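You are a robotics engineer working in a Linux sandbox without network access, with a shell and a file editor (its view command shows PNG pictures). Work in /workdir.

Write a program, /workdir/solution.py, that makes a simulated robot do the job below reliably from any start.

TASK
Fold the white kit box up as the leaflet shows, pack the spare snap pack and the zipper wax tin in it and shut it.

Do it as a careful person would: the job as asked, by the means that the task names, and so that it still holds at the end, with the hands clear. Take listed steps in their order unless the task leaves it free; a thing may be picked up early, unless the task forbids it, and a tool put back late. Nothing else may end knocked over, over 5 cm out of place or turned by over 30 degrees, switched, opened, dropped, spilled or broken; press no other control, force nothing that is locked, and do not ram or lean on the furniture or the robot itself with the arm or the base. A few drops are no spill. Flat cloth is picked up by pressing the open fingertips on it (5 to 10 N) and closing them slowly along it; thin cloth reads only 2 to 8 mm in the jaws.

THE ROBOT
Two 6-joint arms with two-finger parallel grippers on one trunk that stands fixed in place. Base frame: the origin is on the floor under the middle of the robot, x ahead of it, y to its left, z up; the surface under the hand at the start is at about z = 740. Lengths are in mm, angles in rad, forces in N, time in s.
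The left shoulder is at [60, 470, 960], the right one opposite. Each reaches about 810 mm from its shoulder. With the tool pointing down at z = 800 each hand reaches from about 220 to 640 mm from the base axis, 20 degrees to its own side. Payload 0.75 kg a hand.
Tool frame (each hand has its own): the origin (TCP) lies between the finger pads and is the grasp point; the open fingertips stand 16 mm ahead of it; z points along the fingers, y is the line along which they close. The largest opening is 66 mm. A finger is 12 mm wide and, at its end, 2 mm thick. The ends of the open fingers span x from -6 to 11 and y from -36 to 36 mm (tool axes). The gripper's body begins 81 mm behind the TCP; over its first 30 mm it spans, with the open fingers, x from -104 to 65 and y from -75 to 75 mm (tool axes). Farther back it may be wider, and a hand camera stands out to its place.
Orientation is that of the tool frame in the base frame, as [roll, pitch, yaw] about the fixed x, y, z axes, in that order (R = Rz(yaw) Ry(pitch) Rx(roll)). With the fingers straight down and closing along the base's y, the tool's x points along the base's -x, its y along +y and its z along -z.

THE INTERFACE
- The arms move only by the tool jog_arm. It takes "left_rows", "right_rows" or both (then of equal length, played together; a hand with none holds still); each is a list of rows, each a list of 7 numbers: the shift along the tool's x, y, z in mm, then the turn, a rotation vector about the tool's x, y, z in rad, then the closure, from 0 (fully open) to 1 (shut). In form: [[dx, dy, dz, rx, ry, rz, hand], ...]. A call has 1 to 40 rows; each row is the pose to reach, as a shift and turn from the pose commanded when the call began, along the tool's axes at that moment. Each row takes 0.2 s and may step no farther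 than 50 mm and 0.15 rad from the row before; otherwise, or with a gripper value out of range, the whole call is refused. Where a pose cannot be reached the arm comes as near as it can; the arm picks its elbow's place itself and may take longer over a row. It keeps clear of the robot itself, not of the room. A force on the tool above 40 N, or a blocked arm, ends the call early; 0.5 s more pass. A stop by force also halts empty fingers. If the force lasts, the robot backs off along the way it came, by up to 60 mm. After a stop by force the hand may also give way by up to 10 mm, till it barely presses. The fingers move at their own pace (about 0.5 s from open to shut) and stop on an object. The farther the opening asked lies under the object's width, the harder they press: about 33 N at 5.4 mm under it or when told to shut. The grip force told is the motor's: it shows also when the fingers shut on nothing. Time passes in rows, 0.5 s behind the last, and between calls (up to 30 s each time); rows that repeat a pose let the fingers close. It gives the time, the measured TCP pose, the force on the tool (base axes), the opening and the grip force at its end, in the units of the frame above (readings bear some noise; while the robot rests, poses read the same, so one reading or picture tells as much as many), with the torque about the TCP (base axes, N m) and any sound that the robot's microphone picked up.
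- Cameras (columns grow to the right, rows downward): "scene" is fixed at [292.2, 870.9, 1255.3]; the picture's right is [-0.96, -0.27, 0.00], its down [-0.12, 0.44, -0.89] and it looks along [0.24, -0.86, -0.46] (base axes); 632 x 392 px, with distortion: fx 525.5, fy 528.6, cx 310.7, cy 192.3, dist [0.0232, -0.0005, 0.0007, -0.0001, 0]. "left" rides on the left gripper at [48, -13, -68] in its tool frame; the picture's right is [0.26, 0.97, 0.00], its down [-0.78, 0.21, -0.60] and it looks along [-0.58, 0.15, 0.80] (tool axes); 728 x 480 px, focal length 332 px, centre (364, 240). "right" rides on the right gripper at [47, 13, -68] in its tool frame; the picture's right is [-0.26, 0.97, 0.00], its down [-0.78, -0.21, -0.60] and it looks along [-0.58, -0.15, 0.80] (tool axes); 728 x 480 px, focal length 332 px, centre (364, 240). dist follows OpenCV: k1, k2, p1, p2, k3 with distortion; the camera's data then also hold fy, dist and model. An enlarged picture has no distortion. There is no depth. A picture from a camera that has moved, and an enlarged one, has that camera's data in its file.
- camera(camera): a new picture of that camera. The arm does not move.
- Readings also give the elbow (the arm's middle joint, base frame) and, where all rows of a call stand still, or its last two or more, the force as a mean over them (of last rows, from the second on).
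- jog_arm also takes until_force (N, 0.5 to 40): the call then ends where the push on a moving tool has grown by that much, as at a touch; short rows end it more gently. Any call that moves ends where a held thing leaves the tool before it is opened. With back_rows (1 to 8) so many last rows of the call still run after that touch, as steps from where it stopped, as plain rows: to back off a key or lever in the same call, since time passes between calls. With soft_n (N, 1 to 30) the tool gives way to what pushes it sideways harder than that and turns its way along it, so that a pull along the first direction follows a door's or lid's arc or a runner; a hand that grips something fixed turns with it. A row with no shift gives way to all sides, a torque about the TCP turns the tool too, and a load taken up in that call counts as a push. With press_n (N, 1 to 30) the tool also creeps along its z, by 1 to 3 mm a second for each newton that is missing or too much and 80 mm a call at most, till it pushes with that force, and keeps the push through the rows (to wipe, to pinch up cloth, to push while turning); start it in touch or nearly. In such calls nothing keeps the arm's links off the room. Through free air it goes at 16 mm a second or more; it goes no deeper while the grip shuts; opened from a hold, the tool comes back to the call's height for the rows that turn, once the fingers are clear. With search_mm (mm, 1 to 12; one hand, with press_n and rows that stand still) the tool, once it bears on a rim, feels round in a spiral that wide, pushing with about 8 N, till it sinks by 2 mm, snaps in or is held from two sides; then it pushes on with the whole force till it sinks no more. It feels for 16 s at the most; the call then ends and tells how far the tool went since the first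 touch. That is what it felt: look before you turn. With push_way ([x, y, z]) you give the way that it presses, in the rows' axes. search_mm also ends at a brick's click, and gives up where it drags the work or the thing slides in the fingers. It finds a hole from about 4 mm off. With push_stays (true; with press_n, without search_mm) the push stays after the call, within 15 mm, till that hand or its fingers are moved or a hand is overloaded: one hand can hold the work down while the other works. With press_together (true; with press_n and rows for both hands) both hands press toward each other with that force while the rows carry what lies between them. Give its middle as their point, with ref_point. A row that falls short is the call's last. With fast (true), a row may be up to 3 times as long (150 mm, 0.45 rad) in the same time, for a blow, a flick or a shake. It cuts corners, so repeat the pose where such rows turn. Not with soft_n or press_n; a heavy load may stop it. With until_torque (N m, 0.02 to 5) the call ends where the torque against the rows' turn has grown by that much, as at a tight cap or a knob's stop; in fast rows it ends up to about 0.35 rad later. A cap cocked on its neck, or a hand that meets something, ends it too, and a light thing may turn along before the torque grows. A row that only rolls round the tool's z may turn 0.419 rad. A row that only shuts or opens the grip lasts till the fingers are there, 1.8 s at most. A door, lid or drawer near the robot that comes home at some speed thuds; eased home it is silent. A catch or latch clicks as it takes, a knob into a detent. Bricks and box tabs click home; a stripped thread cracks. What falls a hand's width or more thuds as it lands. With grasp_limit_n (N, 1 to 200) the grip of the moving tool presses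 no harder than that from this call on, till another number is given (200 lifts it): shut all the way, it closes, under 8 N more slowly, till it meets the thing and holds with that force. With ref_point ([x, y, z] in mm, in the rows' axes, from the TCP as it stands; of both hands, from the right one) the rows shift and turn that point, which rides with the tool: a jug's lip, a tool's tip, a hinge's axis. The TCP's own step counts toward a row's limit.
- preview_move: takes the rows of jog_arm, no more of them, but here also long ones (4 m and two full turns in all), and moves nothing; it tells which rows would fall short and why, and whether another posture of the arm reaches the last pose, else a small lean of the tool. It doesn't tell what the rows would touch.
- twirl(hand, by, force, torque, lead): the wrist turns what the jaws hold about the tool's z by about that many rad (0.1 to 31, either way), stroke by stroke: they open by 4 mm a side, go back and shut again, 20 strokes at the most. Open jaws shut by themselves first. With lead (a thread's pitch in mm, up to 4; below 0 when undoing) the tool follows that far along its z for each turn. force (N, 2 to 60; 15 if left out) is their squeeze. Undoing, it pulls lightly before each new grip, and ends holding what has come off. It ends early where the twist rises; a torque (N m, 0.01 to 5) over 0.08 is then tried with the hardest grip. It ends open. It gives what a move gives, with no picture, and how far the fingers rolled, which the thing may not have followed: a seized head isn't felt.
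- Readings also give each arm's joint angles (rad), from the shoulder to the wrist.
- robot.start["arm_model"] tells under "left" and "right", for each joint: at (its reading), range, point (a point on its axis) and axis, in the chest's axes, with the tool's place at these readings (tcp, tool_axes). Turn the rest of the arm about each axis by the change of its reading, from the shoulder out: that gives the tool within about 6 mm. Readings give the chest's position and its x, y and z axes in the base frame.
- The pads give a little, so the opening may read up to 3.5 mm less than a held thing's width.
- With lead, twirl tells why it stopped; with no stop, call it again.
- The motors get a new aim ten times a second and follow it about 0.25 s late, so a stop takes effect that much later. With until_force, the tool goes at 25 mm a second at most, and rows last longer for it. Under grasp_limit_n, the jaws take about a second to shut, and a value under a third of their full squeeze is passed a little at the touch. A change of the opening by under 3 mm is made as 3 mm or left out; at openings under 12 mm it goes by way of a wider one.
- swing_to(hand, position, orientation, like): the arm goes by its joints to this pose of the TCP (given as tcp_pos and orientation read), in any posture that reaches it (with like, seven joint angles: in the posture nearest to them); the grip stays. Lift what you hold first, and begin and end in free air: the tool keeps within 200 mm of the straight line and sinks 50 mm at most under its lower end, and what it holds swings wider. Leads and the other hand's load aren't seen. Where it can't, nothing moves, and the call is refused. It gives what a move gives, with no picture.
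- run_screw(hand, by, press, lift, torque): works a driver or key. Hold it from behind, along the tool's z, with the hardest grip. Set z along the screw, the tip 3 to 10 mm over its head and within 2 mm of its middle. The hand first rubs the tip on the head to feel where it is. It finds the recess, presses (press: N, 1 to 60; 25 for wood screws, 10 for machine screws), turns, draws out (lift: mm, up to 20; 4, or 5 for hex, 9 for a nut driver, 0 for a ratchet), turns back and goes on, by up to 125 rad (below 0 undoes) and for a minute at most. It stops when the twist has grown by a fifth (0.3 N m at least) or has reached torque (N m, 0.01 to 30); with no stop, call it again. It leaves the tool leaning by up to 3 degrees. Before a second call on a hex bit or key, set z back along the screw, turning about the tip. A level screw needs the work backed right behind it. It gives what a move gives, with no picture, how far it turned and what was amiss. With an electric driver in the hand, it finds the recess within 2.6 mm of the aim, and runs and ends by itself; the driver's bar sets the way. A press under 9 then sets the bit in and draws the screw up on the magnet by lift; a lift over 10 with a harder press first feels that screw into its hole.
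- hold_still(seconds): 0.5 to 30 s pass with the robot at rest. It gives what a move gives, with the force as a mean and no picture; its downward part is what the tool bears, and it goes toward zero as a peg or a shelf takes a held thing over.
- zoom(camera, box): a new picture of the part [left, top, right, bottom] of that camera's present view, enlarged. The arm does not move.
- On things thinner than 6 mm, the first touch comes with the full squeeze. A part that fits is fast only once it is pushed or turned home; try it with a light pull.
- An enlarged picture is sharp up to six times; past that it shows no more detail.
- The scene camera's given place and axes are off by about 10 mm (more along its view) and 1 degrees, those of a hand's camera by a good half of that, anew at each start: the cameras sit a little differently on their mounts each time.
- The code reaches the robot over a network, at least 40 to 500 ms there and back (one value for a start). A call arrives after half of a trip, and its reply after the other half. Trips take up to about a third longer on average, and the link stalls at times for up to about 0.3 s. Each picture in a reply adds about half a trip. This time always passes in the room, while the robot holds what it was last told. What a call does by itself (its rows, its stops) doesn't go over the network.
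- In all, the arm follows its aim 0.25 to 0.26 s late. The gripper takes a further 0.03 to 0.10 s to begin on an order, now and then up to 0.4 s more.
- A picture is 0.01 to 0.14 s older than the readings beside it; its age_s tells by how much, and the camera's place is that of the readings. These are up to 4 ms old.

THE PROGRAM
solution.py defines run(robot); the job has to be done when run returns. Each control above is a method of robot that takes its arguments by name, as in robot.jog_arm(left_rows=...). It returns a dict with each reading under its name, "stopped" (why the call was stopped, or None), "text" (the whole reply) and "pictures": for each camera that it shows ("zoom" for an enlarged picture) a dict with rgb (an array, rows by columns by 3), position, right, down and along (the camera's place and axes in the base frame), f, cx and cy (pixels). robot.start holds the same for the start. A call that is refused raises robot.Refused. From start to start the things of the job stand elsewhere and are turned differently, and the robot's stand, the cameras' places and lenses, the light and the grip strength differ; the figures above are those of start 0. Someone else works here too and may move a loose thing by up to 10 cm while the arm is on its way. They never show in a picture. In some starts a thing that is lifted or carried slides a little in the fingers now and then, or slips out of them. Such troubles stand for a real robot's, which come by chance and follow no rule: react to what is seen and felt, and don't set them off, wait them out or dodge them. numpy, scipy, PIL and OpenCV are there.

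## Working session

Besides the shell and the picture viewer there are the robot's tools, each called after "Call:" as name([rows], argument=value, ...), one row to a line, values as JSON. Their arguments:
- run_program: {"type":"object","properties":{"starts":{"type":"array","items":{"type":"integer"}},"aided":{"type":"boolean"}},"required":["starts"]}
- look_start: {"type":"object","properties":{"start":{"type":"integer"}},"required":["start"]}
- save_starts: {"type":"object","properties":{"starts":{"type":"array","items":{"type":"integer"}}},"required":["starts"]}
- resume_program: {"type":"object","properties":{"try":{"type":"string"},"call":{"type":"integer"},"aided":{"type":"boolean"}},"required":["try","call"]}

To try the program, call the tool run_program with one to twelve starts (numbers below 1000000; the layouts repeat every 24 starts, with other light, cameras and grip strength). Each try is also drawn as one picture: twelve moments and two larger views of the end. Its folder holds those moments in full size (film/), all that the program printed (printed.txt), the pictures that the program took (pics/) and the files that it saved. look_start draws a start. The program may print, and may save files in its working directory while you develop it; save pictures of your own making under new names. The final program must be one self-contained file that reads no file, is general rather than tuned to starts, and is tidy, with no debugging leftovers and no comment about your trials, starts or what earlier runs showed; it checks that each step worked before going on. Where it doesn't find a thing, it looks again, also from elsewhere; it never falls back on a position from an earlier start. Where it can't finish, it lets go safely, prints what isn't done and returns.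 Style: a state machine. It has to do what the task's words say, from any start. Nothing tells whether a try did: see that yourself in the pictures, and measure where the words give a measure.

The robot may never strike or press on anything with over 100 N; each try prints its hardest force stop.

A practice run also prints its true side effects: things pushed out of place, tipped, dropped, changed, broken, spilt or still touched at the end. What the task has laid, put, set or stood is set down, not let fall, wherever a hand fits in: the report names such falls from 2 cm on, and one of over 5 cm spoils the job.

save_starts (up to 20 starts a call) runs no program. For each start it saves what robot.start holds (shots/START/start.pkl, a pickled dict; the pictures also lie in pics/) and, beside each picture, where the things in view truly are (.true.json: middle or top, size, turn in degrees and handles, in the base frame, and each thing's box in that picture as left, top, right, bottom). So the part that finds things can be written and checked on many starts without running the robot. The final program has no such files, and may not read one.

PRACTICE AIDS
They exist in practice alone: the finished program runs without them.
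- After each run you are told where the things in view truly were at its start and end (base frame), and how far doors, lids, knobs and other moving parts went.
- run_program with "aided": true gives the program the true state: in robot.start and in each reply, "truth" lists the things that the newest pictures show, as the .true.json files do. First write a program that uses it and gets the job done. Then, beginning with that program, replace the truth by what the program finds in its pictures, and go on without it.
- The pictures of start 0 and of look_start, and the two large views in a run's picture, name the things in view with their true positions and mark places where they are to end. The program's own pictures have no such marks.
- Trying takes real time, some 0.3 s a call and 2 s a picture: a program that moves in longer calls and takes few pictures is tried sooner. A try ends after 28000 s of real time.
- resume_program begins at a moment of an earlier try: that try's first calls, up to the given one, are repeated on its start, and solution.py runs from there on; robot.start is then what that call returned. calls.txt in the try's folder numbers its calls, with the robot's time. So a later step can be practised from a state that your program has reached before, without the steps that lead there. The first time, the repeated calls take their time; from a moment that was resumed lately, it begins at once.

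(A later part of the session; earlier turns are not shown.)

```bash
cd /workdir && for n in 35 40; do echo == $n; sed -n '/rolling the front wall 1/,/locking the tabs 2/p' runs/061_start$n/log.txt | cut -c1-250 | head -24; done; for n in 28 32 34 42 44 45; do echo == $n; sed -n '/rolling the front wall 1/,/locking the tabs 1/p' runs/061_start$n/log.txt | grep "probe\|holder" | cut -c1-200; done; echo == 42;  sed -n '/lowering the lid 1/,/lowering the lid 2/p' runs/061_start42/log.txt | cut -c1-230
```

```text
== 35
#-- rolling the front wall 1 call 278
  holder left [-12.  40.] pitch 42
    confirm 495 0.85 [0.3 0.4 0. ]
    probe front=90 top=71 inner=109 tilt 0 true-est [-1.6 -0.9 -0.5] gap 8.4 F [ -7.9 -16.6   8.6] err None
look #303 t=614 front=90 top=70 inner=108 est: front=90 top=85 inner=95 fit 0.88 moved [ 0.   2.8 -0. ] tilt 0 true-est [-1.6 -2.7 -0.5]
    items [-3. -2.] [-5. -2.]
#== state lock call 303
#-- locking the tabs 1 call 303
  holder left [  2. -62.] pitch 90
    confirm 459 0.85 [-0.  -0.3  0. ]
  holder left [ 49. -62.] pitch 90
    confirm 459 0.84 [-0.  -0.4  0. ]
  holder left [-45. -62.] pitch 90
    confirm 444 0.18 [3.4 1.5 0.5]
In state lock: the box is no longer where it was.
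#-- getting on in state lock 1 call 324
look #332 t=659 front=51 top=52 inner=63 s-=86 e--=88 e-+=93 s+=90 e+-=90 e++=93 est: front=90 top=85 inner=95 fit 0.79 moved [10.8 -0.1  0.5] tilt 0 true-est [-0.4 -0.6 -0. ]
    items [-2. -5.] [-4. -3.]
#== state lock call 332
#-- locking the tabs 2 call 332
== 40
#-- rolling the front wall 1 call 303
  holder left [-12.  40.] pitch 42
    confirm 310 0.73 [-0.5  2.3 -0. ]
    probe front=90 top=59 inner=121 tilt 0 true-est [3.1 1.6 0.5] gap 8.2 F [ -7.5 -16.4   5.1] err None
look #330 t=655 front=50 top=27 inner=67 s-=88 e--=85 e-+=91 s+=86 e+-=89 e++=92 est: front=96 top=85 inner=95 fit 0.70 moved [ 1.   4.  -0.3] tilt 0 true-est [ 3.2  0.7 -0.2]
    items [ 3. -1.] [ 3. -1.]
#== state lock call 330
#-- locking the tabs 1 call 330
  holder left [  3. -62.] pitch 90
    confirm 243 0.64 [-0.6  1.6  0. ]
  holder left [ 50. -62.] pitch 90
    confirm 180 0.78 [-5.  -4.6 -0.6]
  holder left [-44. -63.] pitch 90
    confirm 175 0.76 [-4.9 -4.3 -0.6]
look #363 t=704 front=41 top=24 inner=63 back=-2 lid=1 s-=90 e--=87 e-+=91 s+=85 e+-=90 e++=92 est: front=40 top=9 inner=78 fit 0.82 moved [-4.8 -6.6 -0.5] tilt 1 true-est [2.9 0.2 0.4]
    items [ 3. -1.] [ 3. -1.]
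#== state roll call 363
#-- rolling the front wall 2 call 363
  holder left [11. 40.] pitch 42
    confirm 243 0.77 [-0.9  0.2  0.1]
  ! 377 ['stopped in row 1 (right hand): the force on the tool passed its limit at 40 N (the readings are from after the stop); the commanded pose is now the measured one']
    probe front=51 top=27 inner=67 s-=90 e--=87 e-+=91 s+=86 e+-=94 e++=92 tilt 0 true-est [2.9 0.2 0.4] gap 0.0 F [-4.4 -8.6  1.1] err None
    probe front=51 top=27 inner=67 s-=90 e--=87 e-+=91 s+=86 e+-=94 e++=92 tilt 0 true-est [2.9 0.2 0.4] gap 0.0 F [-4.2 -9.3 -0.2] err None
    probe front=51 top=27 inner=67 s-=90 e--=87 e-+=91 s+=86 e+-=94 e++=92 tilt 0 true-est [2.9 0.2 0.4] gap 0.0 F [-4.7 -9.1  0.3] err None
== 28
  holder left [11. 40.] pitch 42
    probe front=90 top=73 inner=96 tilt 0 true-est [ 1.   2.2 -0.1] gap 15.5 F [ -7.1 -16.1   7.4] err None
    probe front=90 top=80 inner=100 tilt 0 true-est [ 1.   3.2 -0.1] gap 8.4 F [ -9.8 -18.9   9.3] err None
== 32
  holder left [11. 40.] pitch 42
    probe front=90 top=85 inner=79 s-=90 e--=90 e-+=94 s+=89 e+-=90 e++=93 tilt 0 true-est [2.3 3.5 0.1] gap 19.9 F [ -7.8 -12.4   7.3] err None
    probe front=90 top=69 inner=106 tilt 0 true-est [2.3 3.5 0.1] gap 12.2 F [-11.2 -19.2  11.5] err None
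    probe front=90 top=80 inner=101 tilt 0 true-est [2.3 3.5 0.1] gap 8.6 F [ -9.7 -18.8  11. ] err None
== 34
  holder left [11. 40.] pitch 42
    probe front=90 top=71 inner=109 w-=1 e++=87 tilt 0 true-est [5.6 0.5 0.2] gap 10.2 F [ -7.3 -16.4  10. ] err None
    probe front=90 top=81 inner=100 w-=1 e++=87 tilt 0 true-est [5.6 0.5 0.2] gap 8.4 F [ -5.9 -14.8   7.3] err None
== 42
  holder left [12. 40.] pitch 42
    probe front=90 top=78 inner=89 tilt 0 true-est [-1.8  2.4  0.9] gap 16.0 F [ -8.8 -12.9   5.4] err None
    probe front=90 top=80 inner=100 tilt 0 true-est [-0.8  2.4  0.9] gap 8.5 F [-13.3 -22.2  11.3] err None
== 44
  holder left [12. 40.] pitch 42
    probe front=90 top=92 inner=70 s-=90 e--=90 e-+=93 s+=89 e+-=90 e++=92 tilt 0 true-est [-0.6  1.   0.6] gap 20.5 F [ -8.2 -14.5   6.3] err None
    probe front=90 top=75 inner=94 tilt 0 true-est [-0.6  2.   0.6] gap 15.9 F [ -9.2 -15.1   7.9] err None
    probe front=90 top=80 inner=100 tilt 0 true-est [0.4 2.  0.6] gap 8.8 F [-11.3 -19.5   9.7] err None
== 45
  holder left [12. 40.] pitch 42
    probe front=90 top=78 inner=89 e++=95 tilt 0 true-est [3.3 0.6 0.2] gap 15.9 F [ -8.6 -15.1   5. ] err None
    probe front=90 top=81 inner=100 e++=95 tilt 0 true-est [3.3 0.6 0.2] gap 8.4 F [-12.  -20.3   6.1] err None
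== 42
#-- lowering the lid 1 call 511
    confirm 136 0.53 [0.8 0.5 0.2]
    probe front=90 top=81 inner=98 back=90 lid=58 flap=57 w-=97 w+=97 tilt 0 true-est [-2.5  2.9 -0.2] gap 0.0 F [-5.8  6.6  2.8] err [-0.8 -0.7  1.4]
#== state tuck call 523
#-- tucking the flap in 1 call 523
    probe front=90 top=81 inner=98 back=91 lid=58 flap=91 w-=97 w+=97 tilt 0 true-est [-1.5  2.9  0.8] gap 0.0 F [-10.2 -12.3   5.8] err [ 8.1 -7.9 -4.7]
    probe front=90 top=81 inner=98 back=91 lid=66 flap=98 w-=97 e-+=99 w+=97 e++=99 tilt 0 true-est [0.5 0.9 1.8] gap 0.0 F [-8.3 10.7  8.7] err [ 1.9 -1.1  8.5]
    probe front=90 top=81 inner=98 back=91 lid=66 flap=99 w-=97 e-+=101 w+=97 e++=101 tilt 0 true-est [0.5 0.9 1.8] gap 0.0 F [ 1.6  4.8 16.2] err [ 2.2 -1.3  8.4]
    probe front=90 top=81 inner=98 back=90 lid=67 flap=98 w-=97 e-+=95 w+=97 e++=95 tilt 0 true-est [0.5 0.9 1.8] gap 0.0 F [-3.3  8.   9.8] err [ 1.9 -0.9  8.6]
    probe front=90 top=81 inner=98 back=91 lid=67 flap=99 w-=97 e-+=95 w+=97 e++=95 tilt 0 true-est [0.5 0.9 1.8] gap 0.0 F [-0.1  7.1 12.2] err [ 2.  -1.1  8.5]
    probe front=90 top=81 inner=98 back=90 lid=67 flap=98 w-=97 e-+=95 w+=97 e++=95 tilt 0 true-est [0.5 0.9 1.8] gap 0.0 F [ 8.1 -1.9 16.9] err [ 1.9 -0.7  8.5]
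    probe front=90 top=81 inner=98 back=89 lid=68 flap=97 w-=97 e-+=95 w+=97 e++=95 tilt 0 true-est [0.5 0.9 1.8] gap 0.0 F [ 4.3  2.5 19. ] err [1.3 0.5 8.2]
    flap inside True front=90 top=81 inner=98 back=88 lid=69 flap=94 w-=97 e-+=95 w+=97 e++=95
#== state shut call 543
    probe front=90 top=81 inner=98 back=91 lid=67 flap=95 w-=97 e-+=95 w+=97 e++=95 tilt 0 true-est [ 5.5 -6.1  2.8] gap 0.0 F [-5.5  7.9 15.5] err [ 5.2 -6.1 23. ]
    probe front=90 top=81 inner=98 back=88 lid=70 flap=92 w-=97 e-+=95 w+=97 e++=95 tilt 0 true-est [ 5.5 -6.1  2.8] gap 0.0 F [-0.9  1.1 21. ] err [ 4.4 -4.2 22.8]
    probe front=90 top=81 inner=98 back=86 lid=72 flap=89 w-=97 e-+=95 w+=97 e++=95 tilt 0 true-est [ 5.5 -6.1  2.8] gap 0.0 F [-5.2  8.2 20.1] err [ 3.7 -2.5 22.5]
    probe front=90 top=81 inner=98 back=87 lid=87 flap=38 w-=97 w+=97 tilt 0 true-est [ 2.5 -3.1  2.8] gap 0.0 F [-0.8  0.5  5.7] err [ 2.2 -1.  12.2]
    probe front=90 top=81 inner=98 back=88 lid=88 flap=30 w-=97 w+=96 tilt 0 true-est [ 2.5 -3.1  2.8] gap 0.0 F [-3.6  6.6 12. ] err [1.1 0.3 4. ]
    probe front=90 top=81 inner=98 back=87 lid=89 flap=20 w-=97 w+=96 tilt 0 true-est [ 2.5 -2.1  2.8] gap 0.0 F [ 9.2 -8.4 14. ] err [1.  0.6 2.8]
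    probe front=90 top=81 inner=98 back=88 lid=90 flap=11 w-=96 w+=96 tilt 0 true-est [ 1.5 -2.1  2.8] gap 0.0 F [ 10.3 -10.7  15.6] err None
look #568 t=1216 front=90 top=81 inner=98 back=52 lid=55 flap=26 w-=96 w+=96 est: back=53 lid=42 flap=60 fit 0.47 moved [ 0.6 -0.5  2. ] tilt 0 true-est [-1.   0.3 -0.1]
    items [-2.  1.] [-2. -1.]
#== state lower call 568
#-- lowering the lid 2 call 568
```

```bash
cd /workdir && for n in 28 32 34 44 45; do echo == $n; sed -n '/lowering the lid 1/,$p' runs/061_start$n/log.txt | grep "probe\|inside\|#--" | sed 's/front=90 top=[0-9]* inner=[0-9]*//; s/w-=[0-9]*//; s/w+=[0-9]*//; s/tilt 0 true-est//; s/gap 0.0//; s/  */ /g' | cut -c1-150; done
```

```text
== 28
#-- lowering the lid 1 call 544
 probe back=90 lid=57 flap=58 [ 1.1 -0.5 -0.3] F [-4.2 6.7 4.1] err [-1.5 -1.3 1.7]
#-- tucking the flap in 1 call 555
 probe back=90 lid=57 flap=102 [ 2.1 -0.5 0.7] F [-7.2 -8.9 2.2] err [ 3.6 -4.1 -0.4]
 probe back=87 lid=80 flap=103 [2.1 0.5 0.7] F [-4.5 7.6 4.7] err [-1.1 0.3 -1.3]
 flap inside True back=87 lid=81 flap=95 
 probe back=88 lid=92 flap=88 [ 2.1 -0.5 0.7] F [-3.5 6.2 4.9] err [-0.7 -1.1 1.3]
 probe back=88 lid=95 flap=84 [1.1 2.5 0.7] F [ 3.7 -6.1 6.1] err None
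== 32
#-- lowering the lid 1 call 541
 probe back=90 lid=57 flap=58 [1.1 0.4 0.3] F [-4.9 6. 4.2] err [-0.7 0.8 1.8]
#-- tucking the flap in 1 call 551
 probe back=90 lid=59 flap=106 [ 1.1 -0.6 0.3] F [-7.6 -7.2 1.9] err [ 3. -2.1 -0.1]
 probe back=87 lid=80 flap=106 [ 2.1 -1.6 0.3] F [-4.7 8.7 5.3] err [-1.4 0.9 -1.4]
 flap inside True back=87 lid=81 flap=95 
 probe back=88 lid=93 flap=87 [ 2.1 -1.6 0.3] F [-4.3 6.6 4.9] err [-1.2 -0.6 0.1]
 probe back=88 lid=95 flap=84 [ 1.1 -0.6 0.3] F [ 6.1 -7.8 7.9] err None
== 34
#-- lowering the lid 1 call 517
 probe back=90 lid=58 flap=54 [ 4.5 -1.7 -0.3] F [-5.8 7.8 3.8] err [ 1. -0.4 0.6]
#-- tucking the flap in 1 call 529
 probe back=90 lid=61 flap=102 [ 4.5 -0.7 0.7] F [-6.1 -8.1 1.4] err [ 4.1 -1.2 -0.6]
 probe back=87 lid=83 flap=94 [4.5 0.3 0.7] F [-6.5 7.7 3.4] err [ 0.7 0.4 -4.2]
 flap inside True back=87 lid=83 flap=94 
 probe back=88 lid=92 flap=88 [4.5 0.3 0.7] F [-5.2 6.1 5.6] err [ 0.7 -1.3 -0.3]
 probe back=88 lid=95 flap=84 [2.5 2.3 0.7] F [ 3.9 -2.7 8.6] err None
== 44
#-- lowering the lid 1 call 537
 probe back=90 lid=56 flap=59 [-1.4 -0.3 -0.2] F [-5.4 7.5 3.6] err [-0.6 1. 1.8]
#-- tucking the flap in 1 call 548
 probe back=90 lid=56 flap=96 [-0.4 -0.3 -0.2] F [-6.5 -9.4 3.1] err [ 5.1 -6.5 -2.1]
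 probe back=91 lid=59 flap=102 e-+=97 e++=97 [ 3.6 -4.3 0.8] F [-10.8 17.2 14.8] err [ 3.2 1. 14.1]
 probe back=91 lid=59 flap=103 e-+=98 e++=98 [ 4.6 -4.3 0.8] F [-7.2 15.4 15.6] err [ 3.6 0.6 14.1]
 probe back=87 lid=82 flap=94 [ 0.6 -1.3 1.8] F [-2.8 6.4 3.4] err [-1.9 1.3 -2. ]
 flap inside True back=87 lid=83 flap=94 
 probe back=88 lid=91 flap=89 [ 1.6 -2.3 0.8] F [-6.5 6.1 3.7] err [-1.1 -0.2 1.9]
 probe back=88 lid=94 flap=86 [ 0.6 -1.3 0.8] F [-4.8 5.5 5.4] err None
== 45
#-- lowering the lid 1 call 507
 probe back=90 lid=57 flap=58 e++=95 [ 1.3 -3.8 -0.1] F [-7.2 7.9 4.5] err [-0.1 -0.5 2.6]
#-- tucking the flap in 1 call 518
 probe back=90 lid=59 flap=105 e++=95 [ 1.3 -3.8 -1.1] F [-6.4 -7.1 1.7] err [-0.4 -3.1 -0.1]
 probe back=87 lid=79 flap=105 [ 2.3 -4.8 -1.1] F [-6.7 7.6 4.9] err [-1.2 -0.3 1. ]
 flap inside True back=87 lid=79 flap=95 
 probe back=88 lid=91 flap=89 [ 2.3 -4.8 -1.1] F [-5.2 6.5 4.5] err [-0.7 -2. 2.7]
 probe back=88 lid=92 flap=88 [ 2.3 -4.8 -1.1] F [-5.3 4.8 3.7] err [-0.8 -1.8 1.2]
 probe back=88 lid=95 flap=84 [ 1.3 -3.8 -1.1] F [ 4.9 -7.8 7.6] err None
```

```bash
cd /workdir; ls; wc -l src/*.py
```

```text
a1.py
a2.py
brief.py
ds.py
e.py
ed.py
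fit0.py
fit1.py
fit2.py
fit3.py
fits.pkl
geo0.py
geo1.py
keep
lk.py
mean.npy
mock.py
mockall.sh
mont.py
pics
plan.py
rooms.pkl
runs
scenes.pkl
shots
solution.py
src
start0
t1.py
t10.py
t11.py
t12.py
t13.py
t14.py
t15.py
t16.py
t17.py
t18.py
t19.py
t2.py
t20.py
t21.py
t22.py
t23.py
t24.py
t25.py
t26.py
t3.py
t4.py
t5.py
t6.py
t7.py
t8.py
t9.py
top.py
    71 src/base.py
    58 src/calib.py
   131 src/card.py
   313 src/craft.py
    86 src/dev.py
    27 src/dev2.py
    40 src/dev3.py
    42 src/hand0.py
   159 src/job.py
    32 src/kin0.py
   216 src/motion.py
   114 src/ops.py
   244 src/pack.py
   371 src/rig.py
    76 src/room.py
   276 src/sight.py
   114 src/space.py
    74 src/things.py
  2444 total
```

```bash
cd /workdir; cat src/craft.py
```

```text
from rig import *
# ---8<---
# ---------------------------------------------------------------- folding

WALL = 55.0
LID_END = 244.9
SET = 0.6
FRONT_EARS = [("ear", s, -1) for s in (1, -1)]
ROLLED = {"front": 90, "top": 85, "inner": 95, ("side", 1): 90, ("side", -1): 90} | dict.fromkeys(FRONT_EARS, 90)
SWINGS = (0, 10, -10, 20, -20, 30, -30)
# Where the upper and the lower fingertip go to roll the front wall: how far in from its foot, and how high.
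ROLL = [(-96, 40, -97.2, 38.4), (-75, 68, -76.2, 66.4), (-53, 88, -81, 48), (-25, 101, -59, 52), (-1, 104, -36, 54), (19, 100, -18, 51),
        (35, 88, -13, 46), (45, 73, -11, 40), (48, 57, -9, 27), (46, 42, -6, 15), (39, 28, -4.5, 13), (29, 18, -4.5, 13), (17, 13, -4, 13)]


# For a finger that turns a panel up: the panel's length, where along its crease it may be taken, and where it is pushed.
REACH = {"side": (WALL, (-80, 50), (43, -10)), "front": (116, (-74, 74), (43, 0)), "wing": (47.3, (184, 214), (35, 196)),
         "flap": (45.8, (-61, 61), (34, -30)), "back": (178.2, (-76, 76), (165, 0))}
# Where the box may lie for a step: how deep on the table, how turned against the edge, and how far to the left.
STATIONS = {"side": ((52, 46, 58, 40), (-90, -95, -85), (50, 20, 80)),
            "front": ((56, 50, 64, 44), (-8, -12, -4), (20, 0, 50, -20, 80)),
            "roll": ((60, 75, 50), (-8, -12, -4), (20, 0, 50, -20, 80)),
            "wing": ((180, 186, 174), (90, 95, 85), (0, 30, -30, 60)),
            "flap": ((122, 116, 104, 92), (20, 16, 12), (-50, -20, -80, 10)),
            "back": ((116, 122, 104, 92, 80), (20, 16, 12, 8), (-50, -20, -80, 10)),
            "lid": ((120, 100, 150), (10, 20, 0, -15), (0, -40, 40, 80))}


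def holding_spots(name):
    """Where a finger may hold the card down while the panel is turned up, the best places first."""
    if name == "flap":
        return [(u, v) for v in (168, 156) for u in (35, 50, 20)]
    if kind(name) == "wing":
        return [(-name[1] * u, v) for u in (10, 30, 50) for v in (160, 148)]
    away = {"front": (0, 1), "back": (0, -0.01)}.get(name) or (-name[1], 0)
    spots = itertools.product((-45, -22, 0, 22, 45), (-35, -12, 12, 35))
    return sorted(spots, key=lambda spot: abs(np.dot(spot, away) - 25) + 0.2 * math.hypot(*spot))


def ramp(x, *pairs):
    return float(np.interp(x, *zip(*pairs)))


class Crease:
    """A level crease. Points are given from a place on it: so far out from it, and so high above it."""

    def __init__(self, box, name, along=0.0):
        parent, point, axis, _ = PANELS[name]
        T = box.frames()[parent]
        self.axis = T[:3, :2] @ axis
        self.out = np.cross(Z, self.axis)
        self.along = T[:3, :2] @ np.abs(axis)
        self.centre = apply(T, lift(point)) + along * self.along

    def at(self, out, height, along=0.0):
        return self.centre + out * self.out + height * Z + along * self.along

    def around(self, radius, angle, behind=2.5, along=0.0):
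        """A point behind the panel when that stands at the angle."""
        cosine, sine = math.cos(angle * RAD), math.sin(angle * RAD)
        return self.at(radius * cosine + behind * sine, radius * sine - behind * cosine, along)

    def facing(self, pitch, swing, flip):
        """The tool's axes with the fingers' faces along the crease, pointing down across it and by swing along it."""
        return pointing(heading_of(-self.out), pitch, flip) @ rot(Y * swing * RAD)

    def hand(self):
        """The hand on whose side the panel lies."""
        return "left" if self.out[1] > 0 else "right"


class Folder(Rig):
    """Folds the creases of the box, one hand holding it down while the other works."""

    # -- placing the box for a step

    def station(self, depth, turn, across=0.0):
        """The box with its middle so deep on the table, turned against the edge, and so far to the left."""
        middle = self.table_point(depth, across)[:2]
        return self.kept_on_table(Box.at(*middle, heading_of(self.room.inward) + turn, self.box.angles))

    def stations(self, depths, turns, acrosses):
        """All such places, those that are made of the first of each list first."""
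        ranked = sorted(itertools.product(*map(enumerate, (depths, turns, acrosses))), key=lambda picks: sum(k for k, _ in picks))
        return (self.station(*(value for _, value in picks)) for picks in ranked)

    def imagine(self, box, plan):
        """What plan gives with the box lying so, or None if it finds no way."""
        trial = copy.copy(self)
        trial.box = box
        try:
            return plan(trial)
        except Stuck:
            return None

    def arrange(self, plan, *places):
        """Gives what plan makes of the box, after moving the box to one of the places if that is needed."""
        for _ in range(8):
            if found := self.imagine(self.box, plan):
                return found
            goal = next((box for box in self.stations(*places) if self.imagine(box, plan)), None)
            if goal is None:
                raise Stuck("there is no place on the table where the hands have room for it")
            if max(self.box.angles["side", s] for s in (-1, 1)) > 60:
                self.carry(goal)
            else:
                self.slide(goal)
            self.look()
        raise Stuck("the box does not get to where the hands need it")

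    def drags(self, path):
        """Ways to pinch a standing wall and take the box along the path, each with how good it is."""
        walls = [((s * 86.5, v), (1, 0), [("side", s)])
                 for v in (0, 25, -25) for s in (1, -1) if self.box.angles["side", s] > 60]
        if self.box.angles["inner"] > 80:
            walls = [((u, -63.3), (0, 1), carried_by("front") + FRONT_EARS) for u in (0, 35, -35)] + walls
        for (k, (spot, normal, names)), hand, tilt, flip in itertools.product(
                enumerate(walls), HANDS, (0, 15, -15, 30, -30), (90, -90)):
            grasp = holding(rot(lift(normal) * tilt * RAD) @ pointing(heading_of(normal), 90, flip), [2.5, 0, TIP], lift(spot, 27))
            way = [Step(box.T @ grasp, 0.0) for box in path]
            way = [Step(way[0].T, 44.0)] + way + [Step(way[-1].T, 30.0)]
            spare = min(self[hand].spare(step.T) for step in way)
            turns = np.abs(np.diff([joints(hand, step.T) for step in way], axis=0)).max()
            if turns < 0.5 and self.allowed(hand, way + [self.above(hand, way[0]), self.above(hand, way[-1])]):
                if clearance(hand, way[0], standing(self.box, names)) > 4:
                    yield min(spare, 0.3) - abs(tilt) / 150 - k / 100, hand, way

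    def carry(self, goal):
        """Drags the box by a wall toward the goal, as far as one hand can take it."""
        path = self.slide_path(goal)
        while not (options := list(self.drags(path))):
            if len(path) <= 2:
                raise Stuck("no hand can take the box there")
            path = path[:max(2, len(path) * 3 // 4)]
        _, hand, way = max(options, key=lambda option: option[0])
        self.approach(**{hand: way[0]})
        self.pinch(hand)
        self.place(90, **{hand: [step.shifted(3 * Z) for step in way[1:-1]] + [way[-2].shifted(Z)]})
        self.box = Box(self[hand].now @ inv(way[0].T) @ self.box.T, self.box.angles).level()
        self.grip(hand, way[-1].gap)
        self.park(hand)

    # -- one hand holds, the other works

    def choose(self, hand, ways, walls, room=4):
        """The first of the ways, each given in parts, that the hand can go without touching the walls."""
        for parts in ways:
            way = sum(parts, [])
            if self.allowed(hand, way + [self.above(hand, way[0]), self.above(hand, way[-1])]):
                if all(clearance(hand, step, walls) > room for step in way):
                    return parts
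        raise Stuck(f"the {hand} hand finds no room")

    def helper(self, worker, spots, way, bends, height=2 * HALF_CARD):
        """How the other hand can hold the box down, out of the way of the worker and of the panels as they move."""
        walls = np.vstack([standing(self.box.bent(angles)) for angles in [{}] + bends])
        taken = Sweep(worker, [self.above(worker, way[0])] + way + [self.above(worker, way[-1])], walls[walls[:, 2] > TABLE + height + 1])
        return {OTHER[worker]: self.holder(OTHER[worker], [self.box.point(u, v, height) for u, v in spots], taken)}

    def work(self, speed, hand, way):
        """Goes a way in touch with the card. A panel that slips from between the fingers is no reason to stop."""
        for _ in range(4):
            if self.move(speed, **{hand: way}):
                return
            if "left the tool" not in self.reply["stopped"]:
                break
            way = way[np.argmin([np.linalg.norm(tip_of(step.T) - self[hand].tip) for step in way]):]
        raise Stuck("a finger was stopped")

    def pinch(self, hand):
        self.grip(hand, 0)
        if self[hand].gap < 0.9:
            raise Stuck("the fingers shut on nothing")

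    def let_go(self, hand):
        """Lifts the working hand and then the holding one, and takes both out of view."""
        self.rise(hand)
        self.release(OTHER[hand])
        self.park(hand)
        self.park(OTHER[hand])

    def scoops(self, crease, length, span):
        """Places along a panel's edge where it overhangs the table, with points that lead a finger under it there."""
        slope = self.room.inward @ crease.along[:2]
        for overhang in (22, 18, 15, 30):
            along = -(self.room.depth(crease.at(length - 6, 0)) + overhang) / math.copysign(max(abs(slope), 0.1), slope)
            if span[0] < along < span[1] and abs(slope) > 0.5:
                yield along, [crease.at(length + out, height, along) for out, height in ((38, 16), (12, -6), (1, -6), (-7, -3))]

    # -- turning a panel up with one finger

    def shovels(self, name, top):
        """Ways for a finger to get behind a panel, to turn it up to an angle, and to let it spring back."""
        crease, now = Crease(self.box, name), self.box.angles[name]
        length, span, (radius, middle) = REACH[kind(name)]
        starts = list(self.scoops(crease, length, span)) if now < 25 else [(middle, [])]
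        angles = np.linspace(8 if now < 25 else now - 20, top, round(top / 7))
        for swing, pitch, (along, entry), flip in itertools.product(SWINGS, (46, 54), starts, (90, -90)):
            arc = [crease.around(ramp(angle, (30, length - 12), (60, radius)), angle,
                                 ramp(angle, (10, 4), (40, 2.5)), ramp(angle, (25, along), (70, middle))) for angle in angles]
            back = [point for point, angle in zip(arc, angles) if angle > min(SET * (top - 10) - 18, 70)][::-1]
            parts = entry or [arc[0] + 25 * crease.out], arc, back + [back[-1] + 25 * crease.out + 10 * Z]
            yield [[blade(crease.facing(pitch, swing, flip), point, crease.out) for point in part] for part in parts]

    def plan_lift(self, name, top):
        hand = Crease(self.box, name).hand()
        parts = self.choose(hand, self.shovels(name, top), standing(self.box, carried_by(name) + FRONT_EARS * (name == "front")))
        bends = [{name: angle} for angle in np.linspace(0, top, 8)]
        swept = np.vstack([standing(self.box.bent(angles)) for angles in bends])
        if ((swept[:, 0] < STAND[0] - 12) & (swept[:, 2] > TABLE + 30) & (swept[:, 2] < STAND[1])).any():
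            raise Stuck("the card would meet the robot's stand")
        return hand, parts, self.helper(hand, holding_spots(name), sum(parts, []), bends)

    def turn_up(self, name, top, seconds, rest):
        """Bends a panel to an angle and keeps it there for a while, so that the crease sets at about rest."""
        hand, (entry, arc, back), holder = self.arrange(lambda rig: rig.plan_lift(name, top), *STATIONS[kind(name)])
        self.press(**holder)
        self.unsure = carried_by(name) if kind(name) == "side" else [name]
        self.approach(**{hand: entry[0]})
        self.work(30, hand, entry[1:] + arc[:1])
        self.work(60, hand, arc[1:])
        self.wait(seconds)
        self.probe(hand, arc[-1])
        self.move(80, True, **{hand: back})
        # A side that is bent so far forces its ears back against the front and the back wall.
        self.box = self.box.bent(dict.fromkeys(self.unsure, -18) | {name: rest})
        self.let_go(hand)

    # -- the ears

    def twists(self, name, inward, places, bends):
        """Ways to hold a panel by its faces at a place on its edge, and turn it with the hand."""
        for place, tilt, flip in itertools.product(places, (0, 10, -10, 18, -18), (1, -1)):
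            grasp = holding(rot(Z * tilt * RAD) @ axes(lift(inward), y=flip * Z), [2.5, 0, TIP], lift(place) + 16 * lift(inward))
            way = [Step(self.box.bent(angles).frames()[name] @ grasp, 0.0) for angles in bends]
            yield [[Step(way[0].T, 42.0)] + way[1:]]

    def plan_ear(self, s, w):
        side, ear = ("side", s), ("ear", s, w)
        hand = Crease(self.box, side).hand()
        bends = [{ear: angle, side: ramp(angle, (0, self.box.angles[side]), (40, 85))}
                 for angle in np.linspace(max(self.box.angles[ear], -12), 168, 23)]
        ways = self.twists(ear, (-s, 0), [(s * 139.7, w * v) for v in (101, 94, 87)], bends)
        way, = self.choose(hand, ways, standing(self.box, [side, ear]))
        return hand, way, self.helper(hand, [(-s * u, v) for u, v in ((60, 150), (100, 195), (60, 220))], way, [])

    def fold_ear(self, s, w):
        turns = [-90 + s * turn for turn in (8, 14, 2)]
        hand, way, holder = self.arrange(lambda rig: rig.plan_ear(s, w), (55, 45), turns, (40, 10, 70))
        self.press(**holder)
        self.unsure = [("ear", s, w), ("side", s)]
        self.approach(**{hand: way[0]})
        self.pinch(hand)
        self.work(90, hand, way[1:])
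        self.wait(5)
        self.work(90, hand, way[:12:-1])
        self.grip(hand, 24)
        self.box = self.box.bent({("ear", s, w): 92, ("side", s): 86})
        self.let_go(hand)

    # -- the front wall and its roll

    def rolls(self):
        """Ways for one finger to roll the front wall's upper part in, while the other backs the wall."""
        crease = Crease(self.box, "front")
        for swing, flip in itertools.product(SWINGS, (90, -90)):
            yield [[blade(crease.facing(math.atan2(a - c, b - d) / RAD, swing, flip), crease.at(-a, b), -crease.out,
                          max(0, math.hypot(a - c, b - d) - 2)) for a, b, c, d in ROLL]]

    def plan_roll(self):
        hand = Crease(self.box, "front").hand()
        way, = self.choose(hand, self.rolls(), standing(self.box, carried_by("front") + FRONT_EARS))
        bends = [{"front": 90, "top": angle} for angle in (0, 30, 60, 90, 120)]
        return hand, way, self.helper(hand, [(u, v) for v in (35, 45) for u in (10, -10, 30, -30)], way, bends)

    def roll_front(self):
        """Rolls the wall in and pinches it; rocking the hand then lifts the tabs over the floor. Tells if it lies flat."""
        hand, way, holder = self.arrange(lambda rig: rig.plan_roll(), *STATIONS["roll"])
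        crease = Crease(self.box, "front")
        self.press(**holder)
        self.unsure = ["front", "top", "inner"]
        self.approach(**{hand: way[0]})
        self.work(45, hand, way[1:])
        self.pinch(hand)
        held = self[hand].now
        for _ in range(3):
            self.work(30, hand, [Step(turn_about(tip_of(held) + 9 * crease.out, crease.axis * turn * RAD) @ held, 0.0)
                                 for turn in (-9, 3)])
            self.probe(hand)
            if flat := 4 < self[hand].gap < 10:
                break
        self.grip(hand, 30)
        self.box = self.box.bent(ROLLED)
        self.let_go(hand)
        return flat

    def presser(self, spots, height):
        """A hand and a pose for it to press on one of the spots of the box from above."""
        for spot, pitch, hand, turn in itertools.product(spots, (90, 80, 70), HANDS, (0, 180, 90, -90)):
            point = self.box.point(*spot, height)
            lean = rot(np.cross(unit(point - SHOULDER[hand]), Z) * (90 - pitch) * RAD)
            step = fingertip(lean @ pointing(self.box.yaw + turn, 90, 0), point)
            if self.allowed(hand, [step, step.shifted(50 * Z)]) and clearance(hand, step.shifted(8 * Z), standing(self.box)) > 4:
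                return {hand: step}
        raise Stuck("no hand can press there")

    def lock_tabs(self, across):
        """Presses on the rolled wall, so that its tabs click into the floor."""
        goal = self.presser([(across, -62.5)], WALL + 3)
        self.press(14, **goal)
        self.wait(0.5)
        self.release(*goal)
        self.park(*goal)
```

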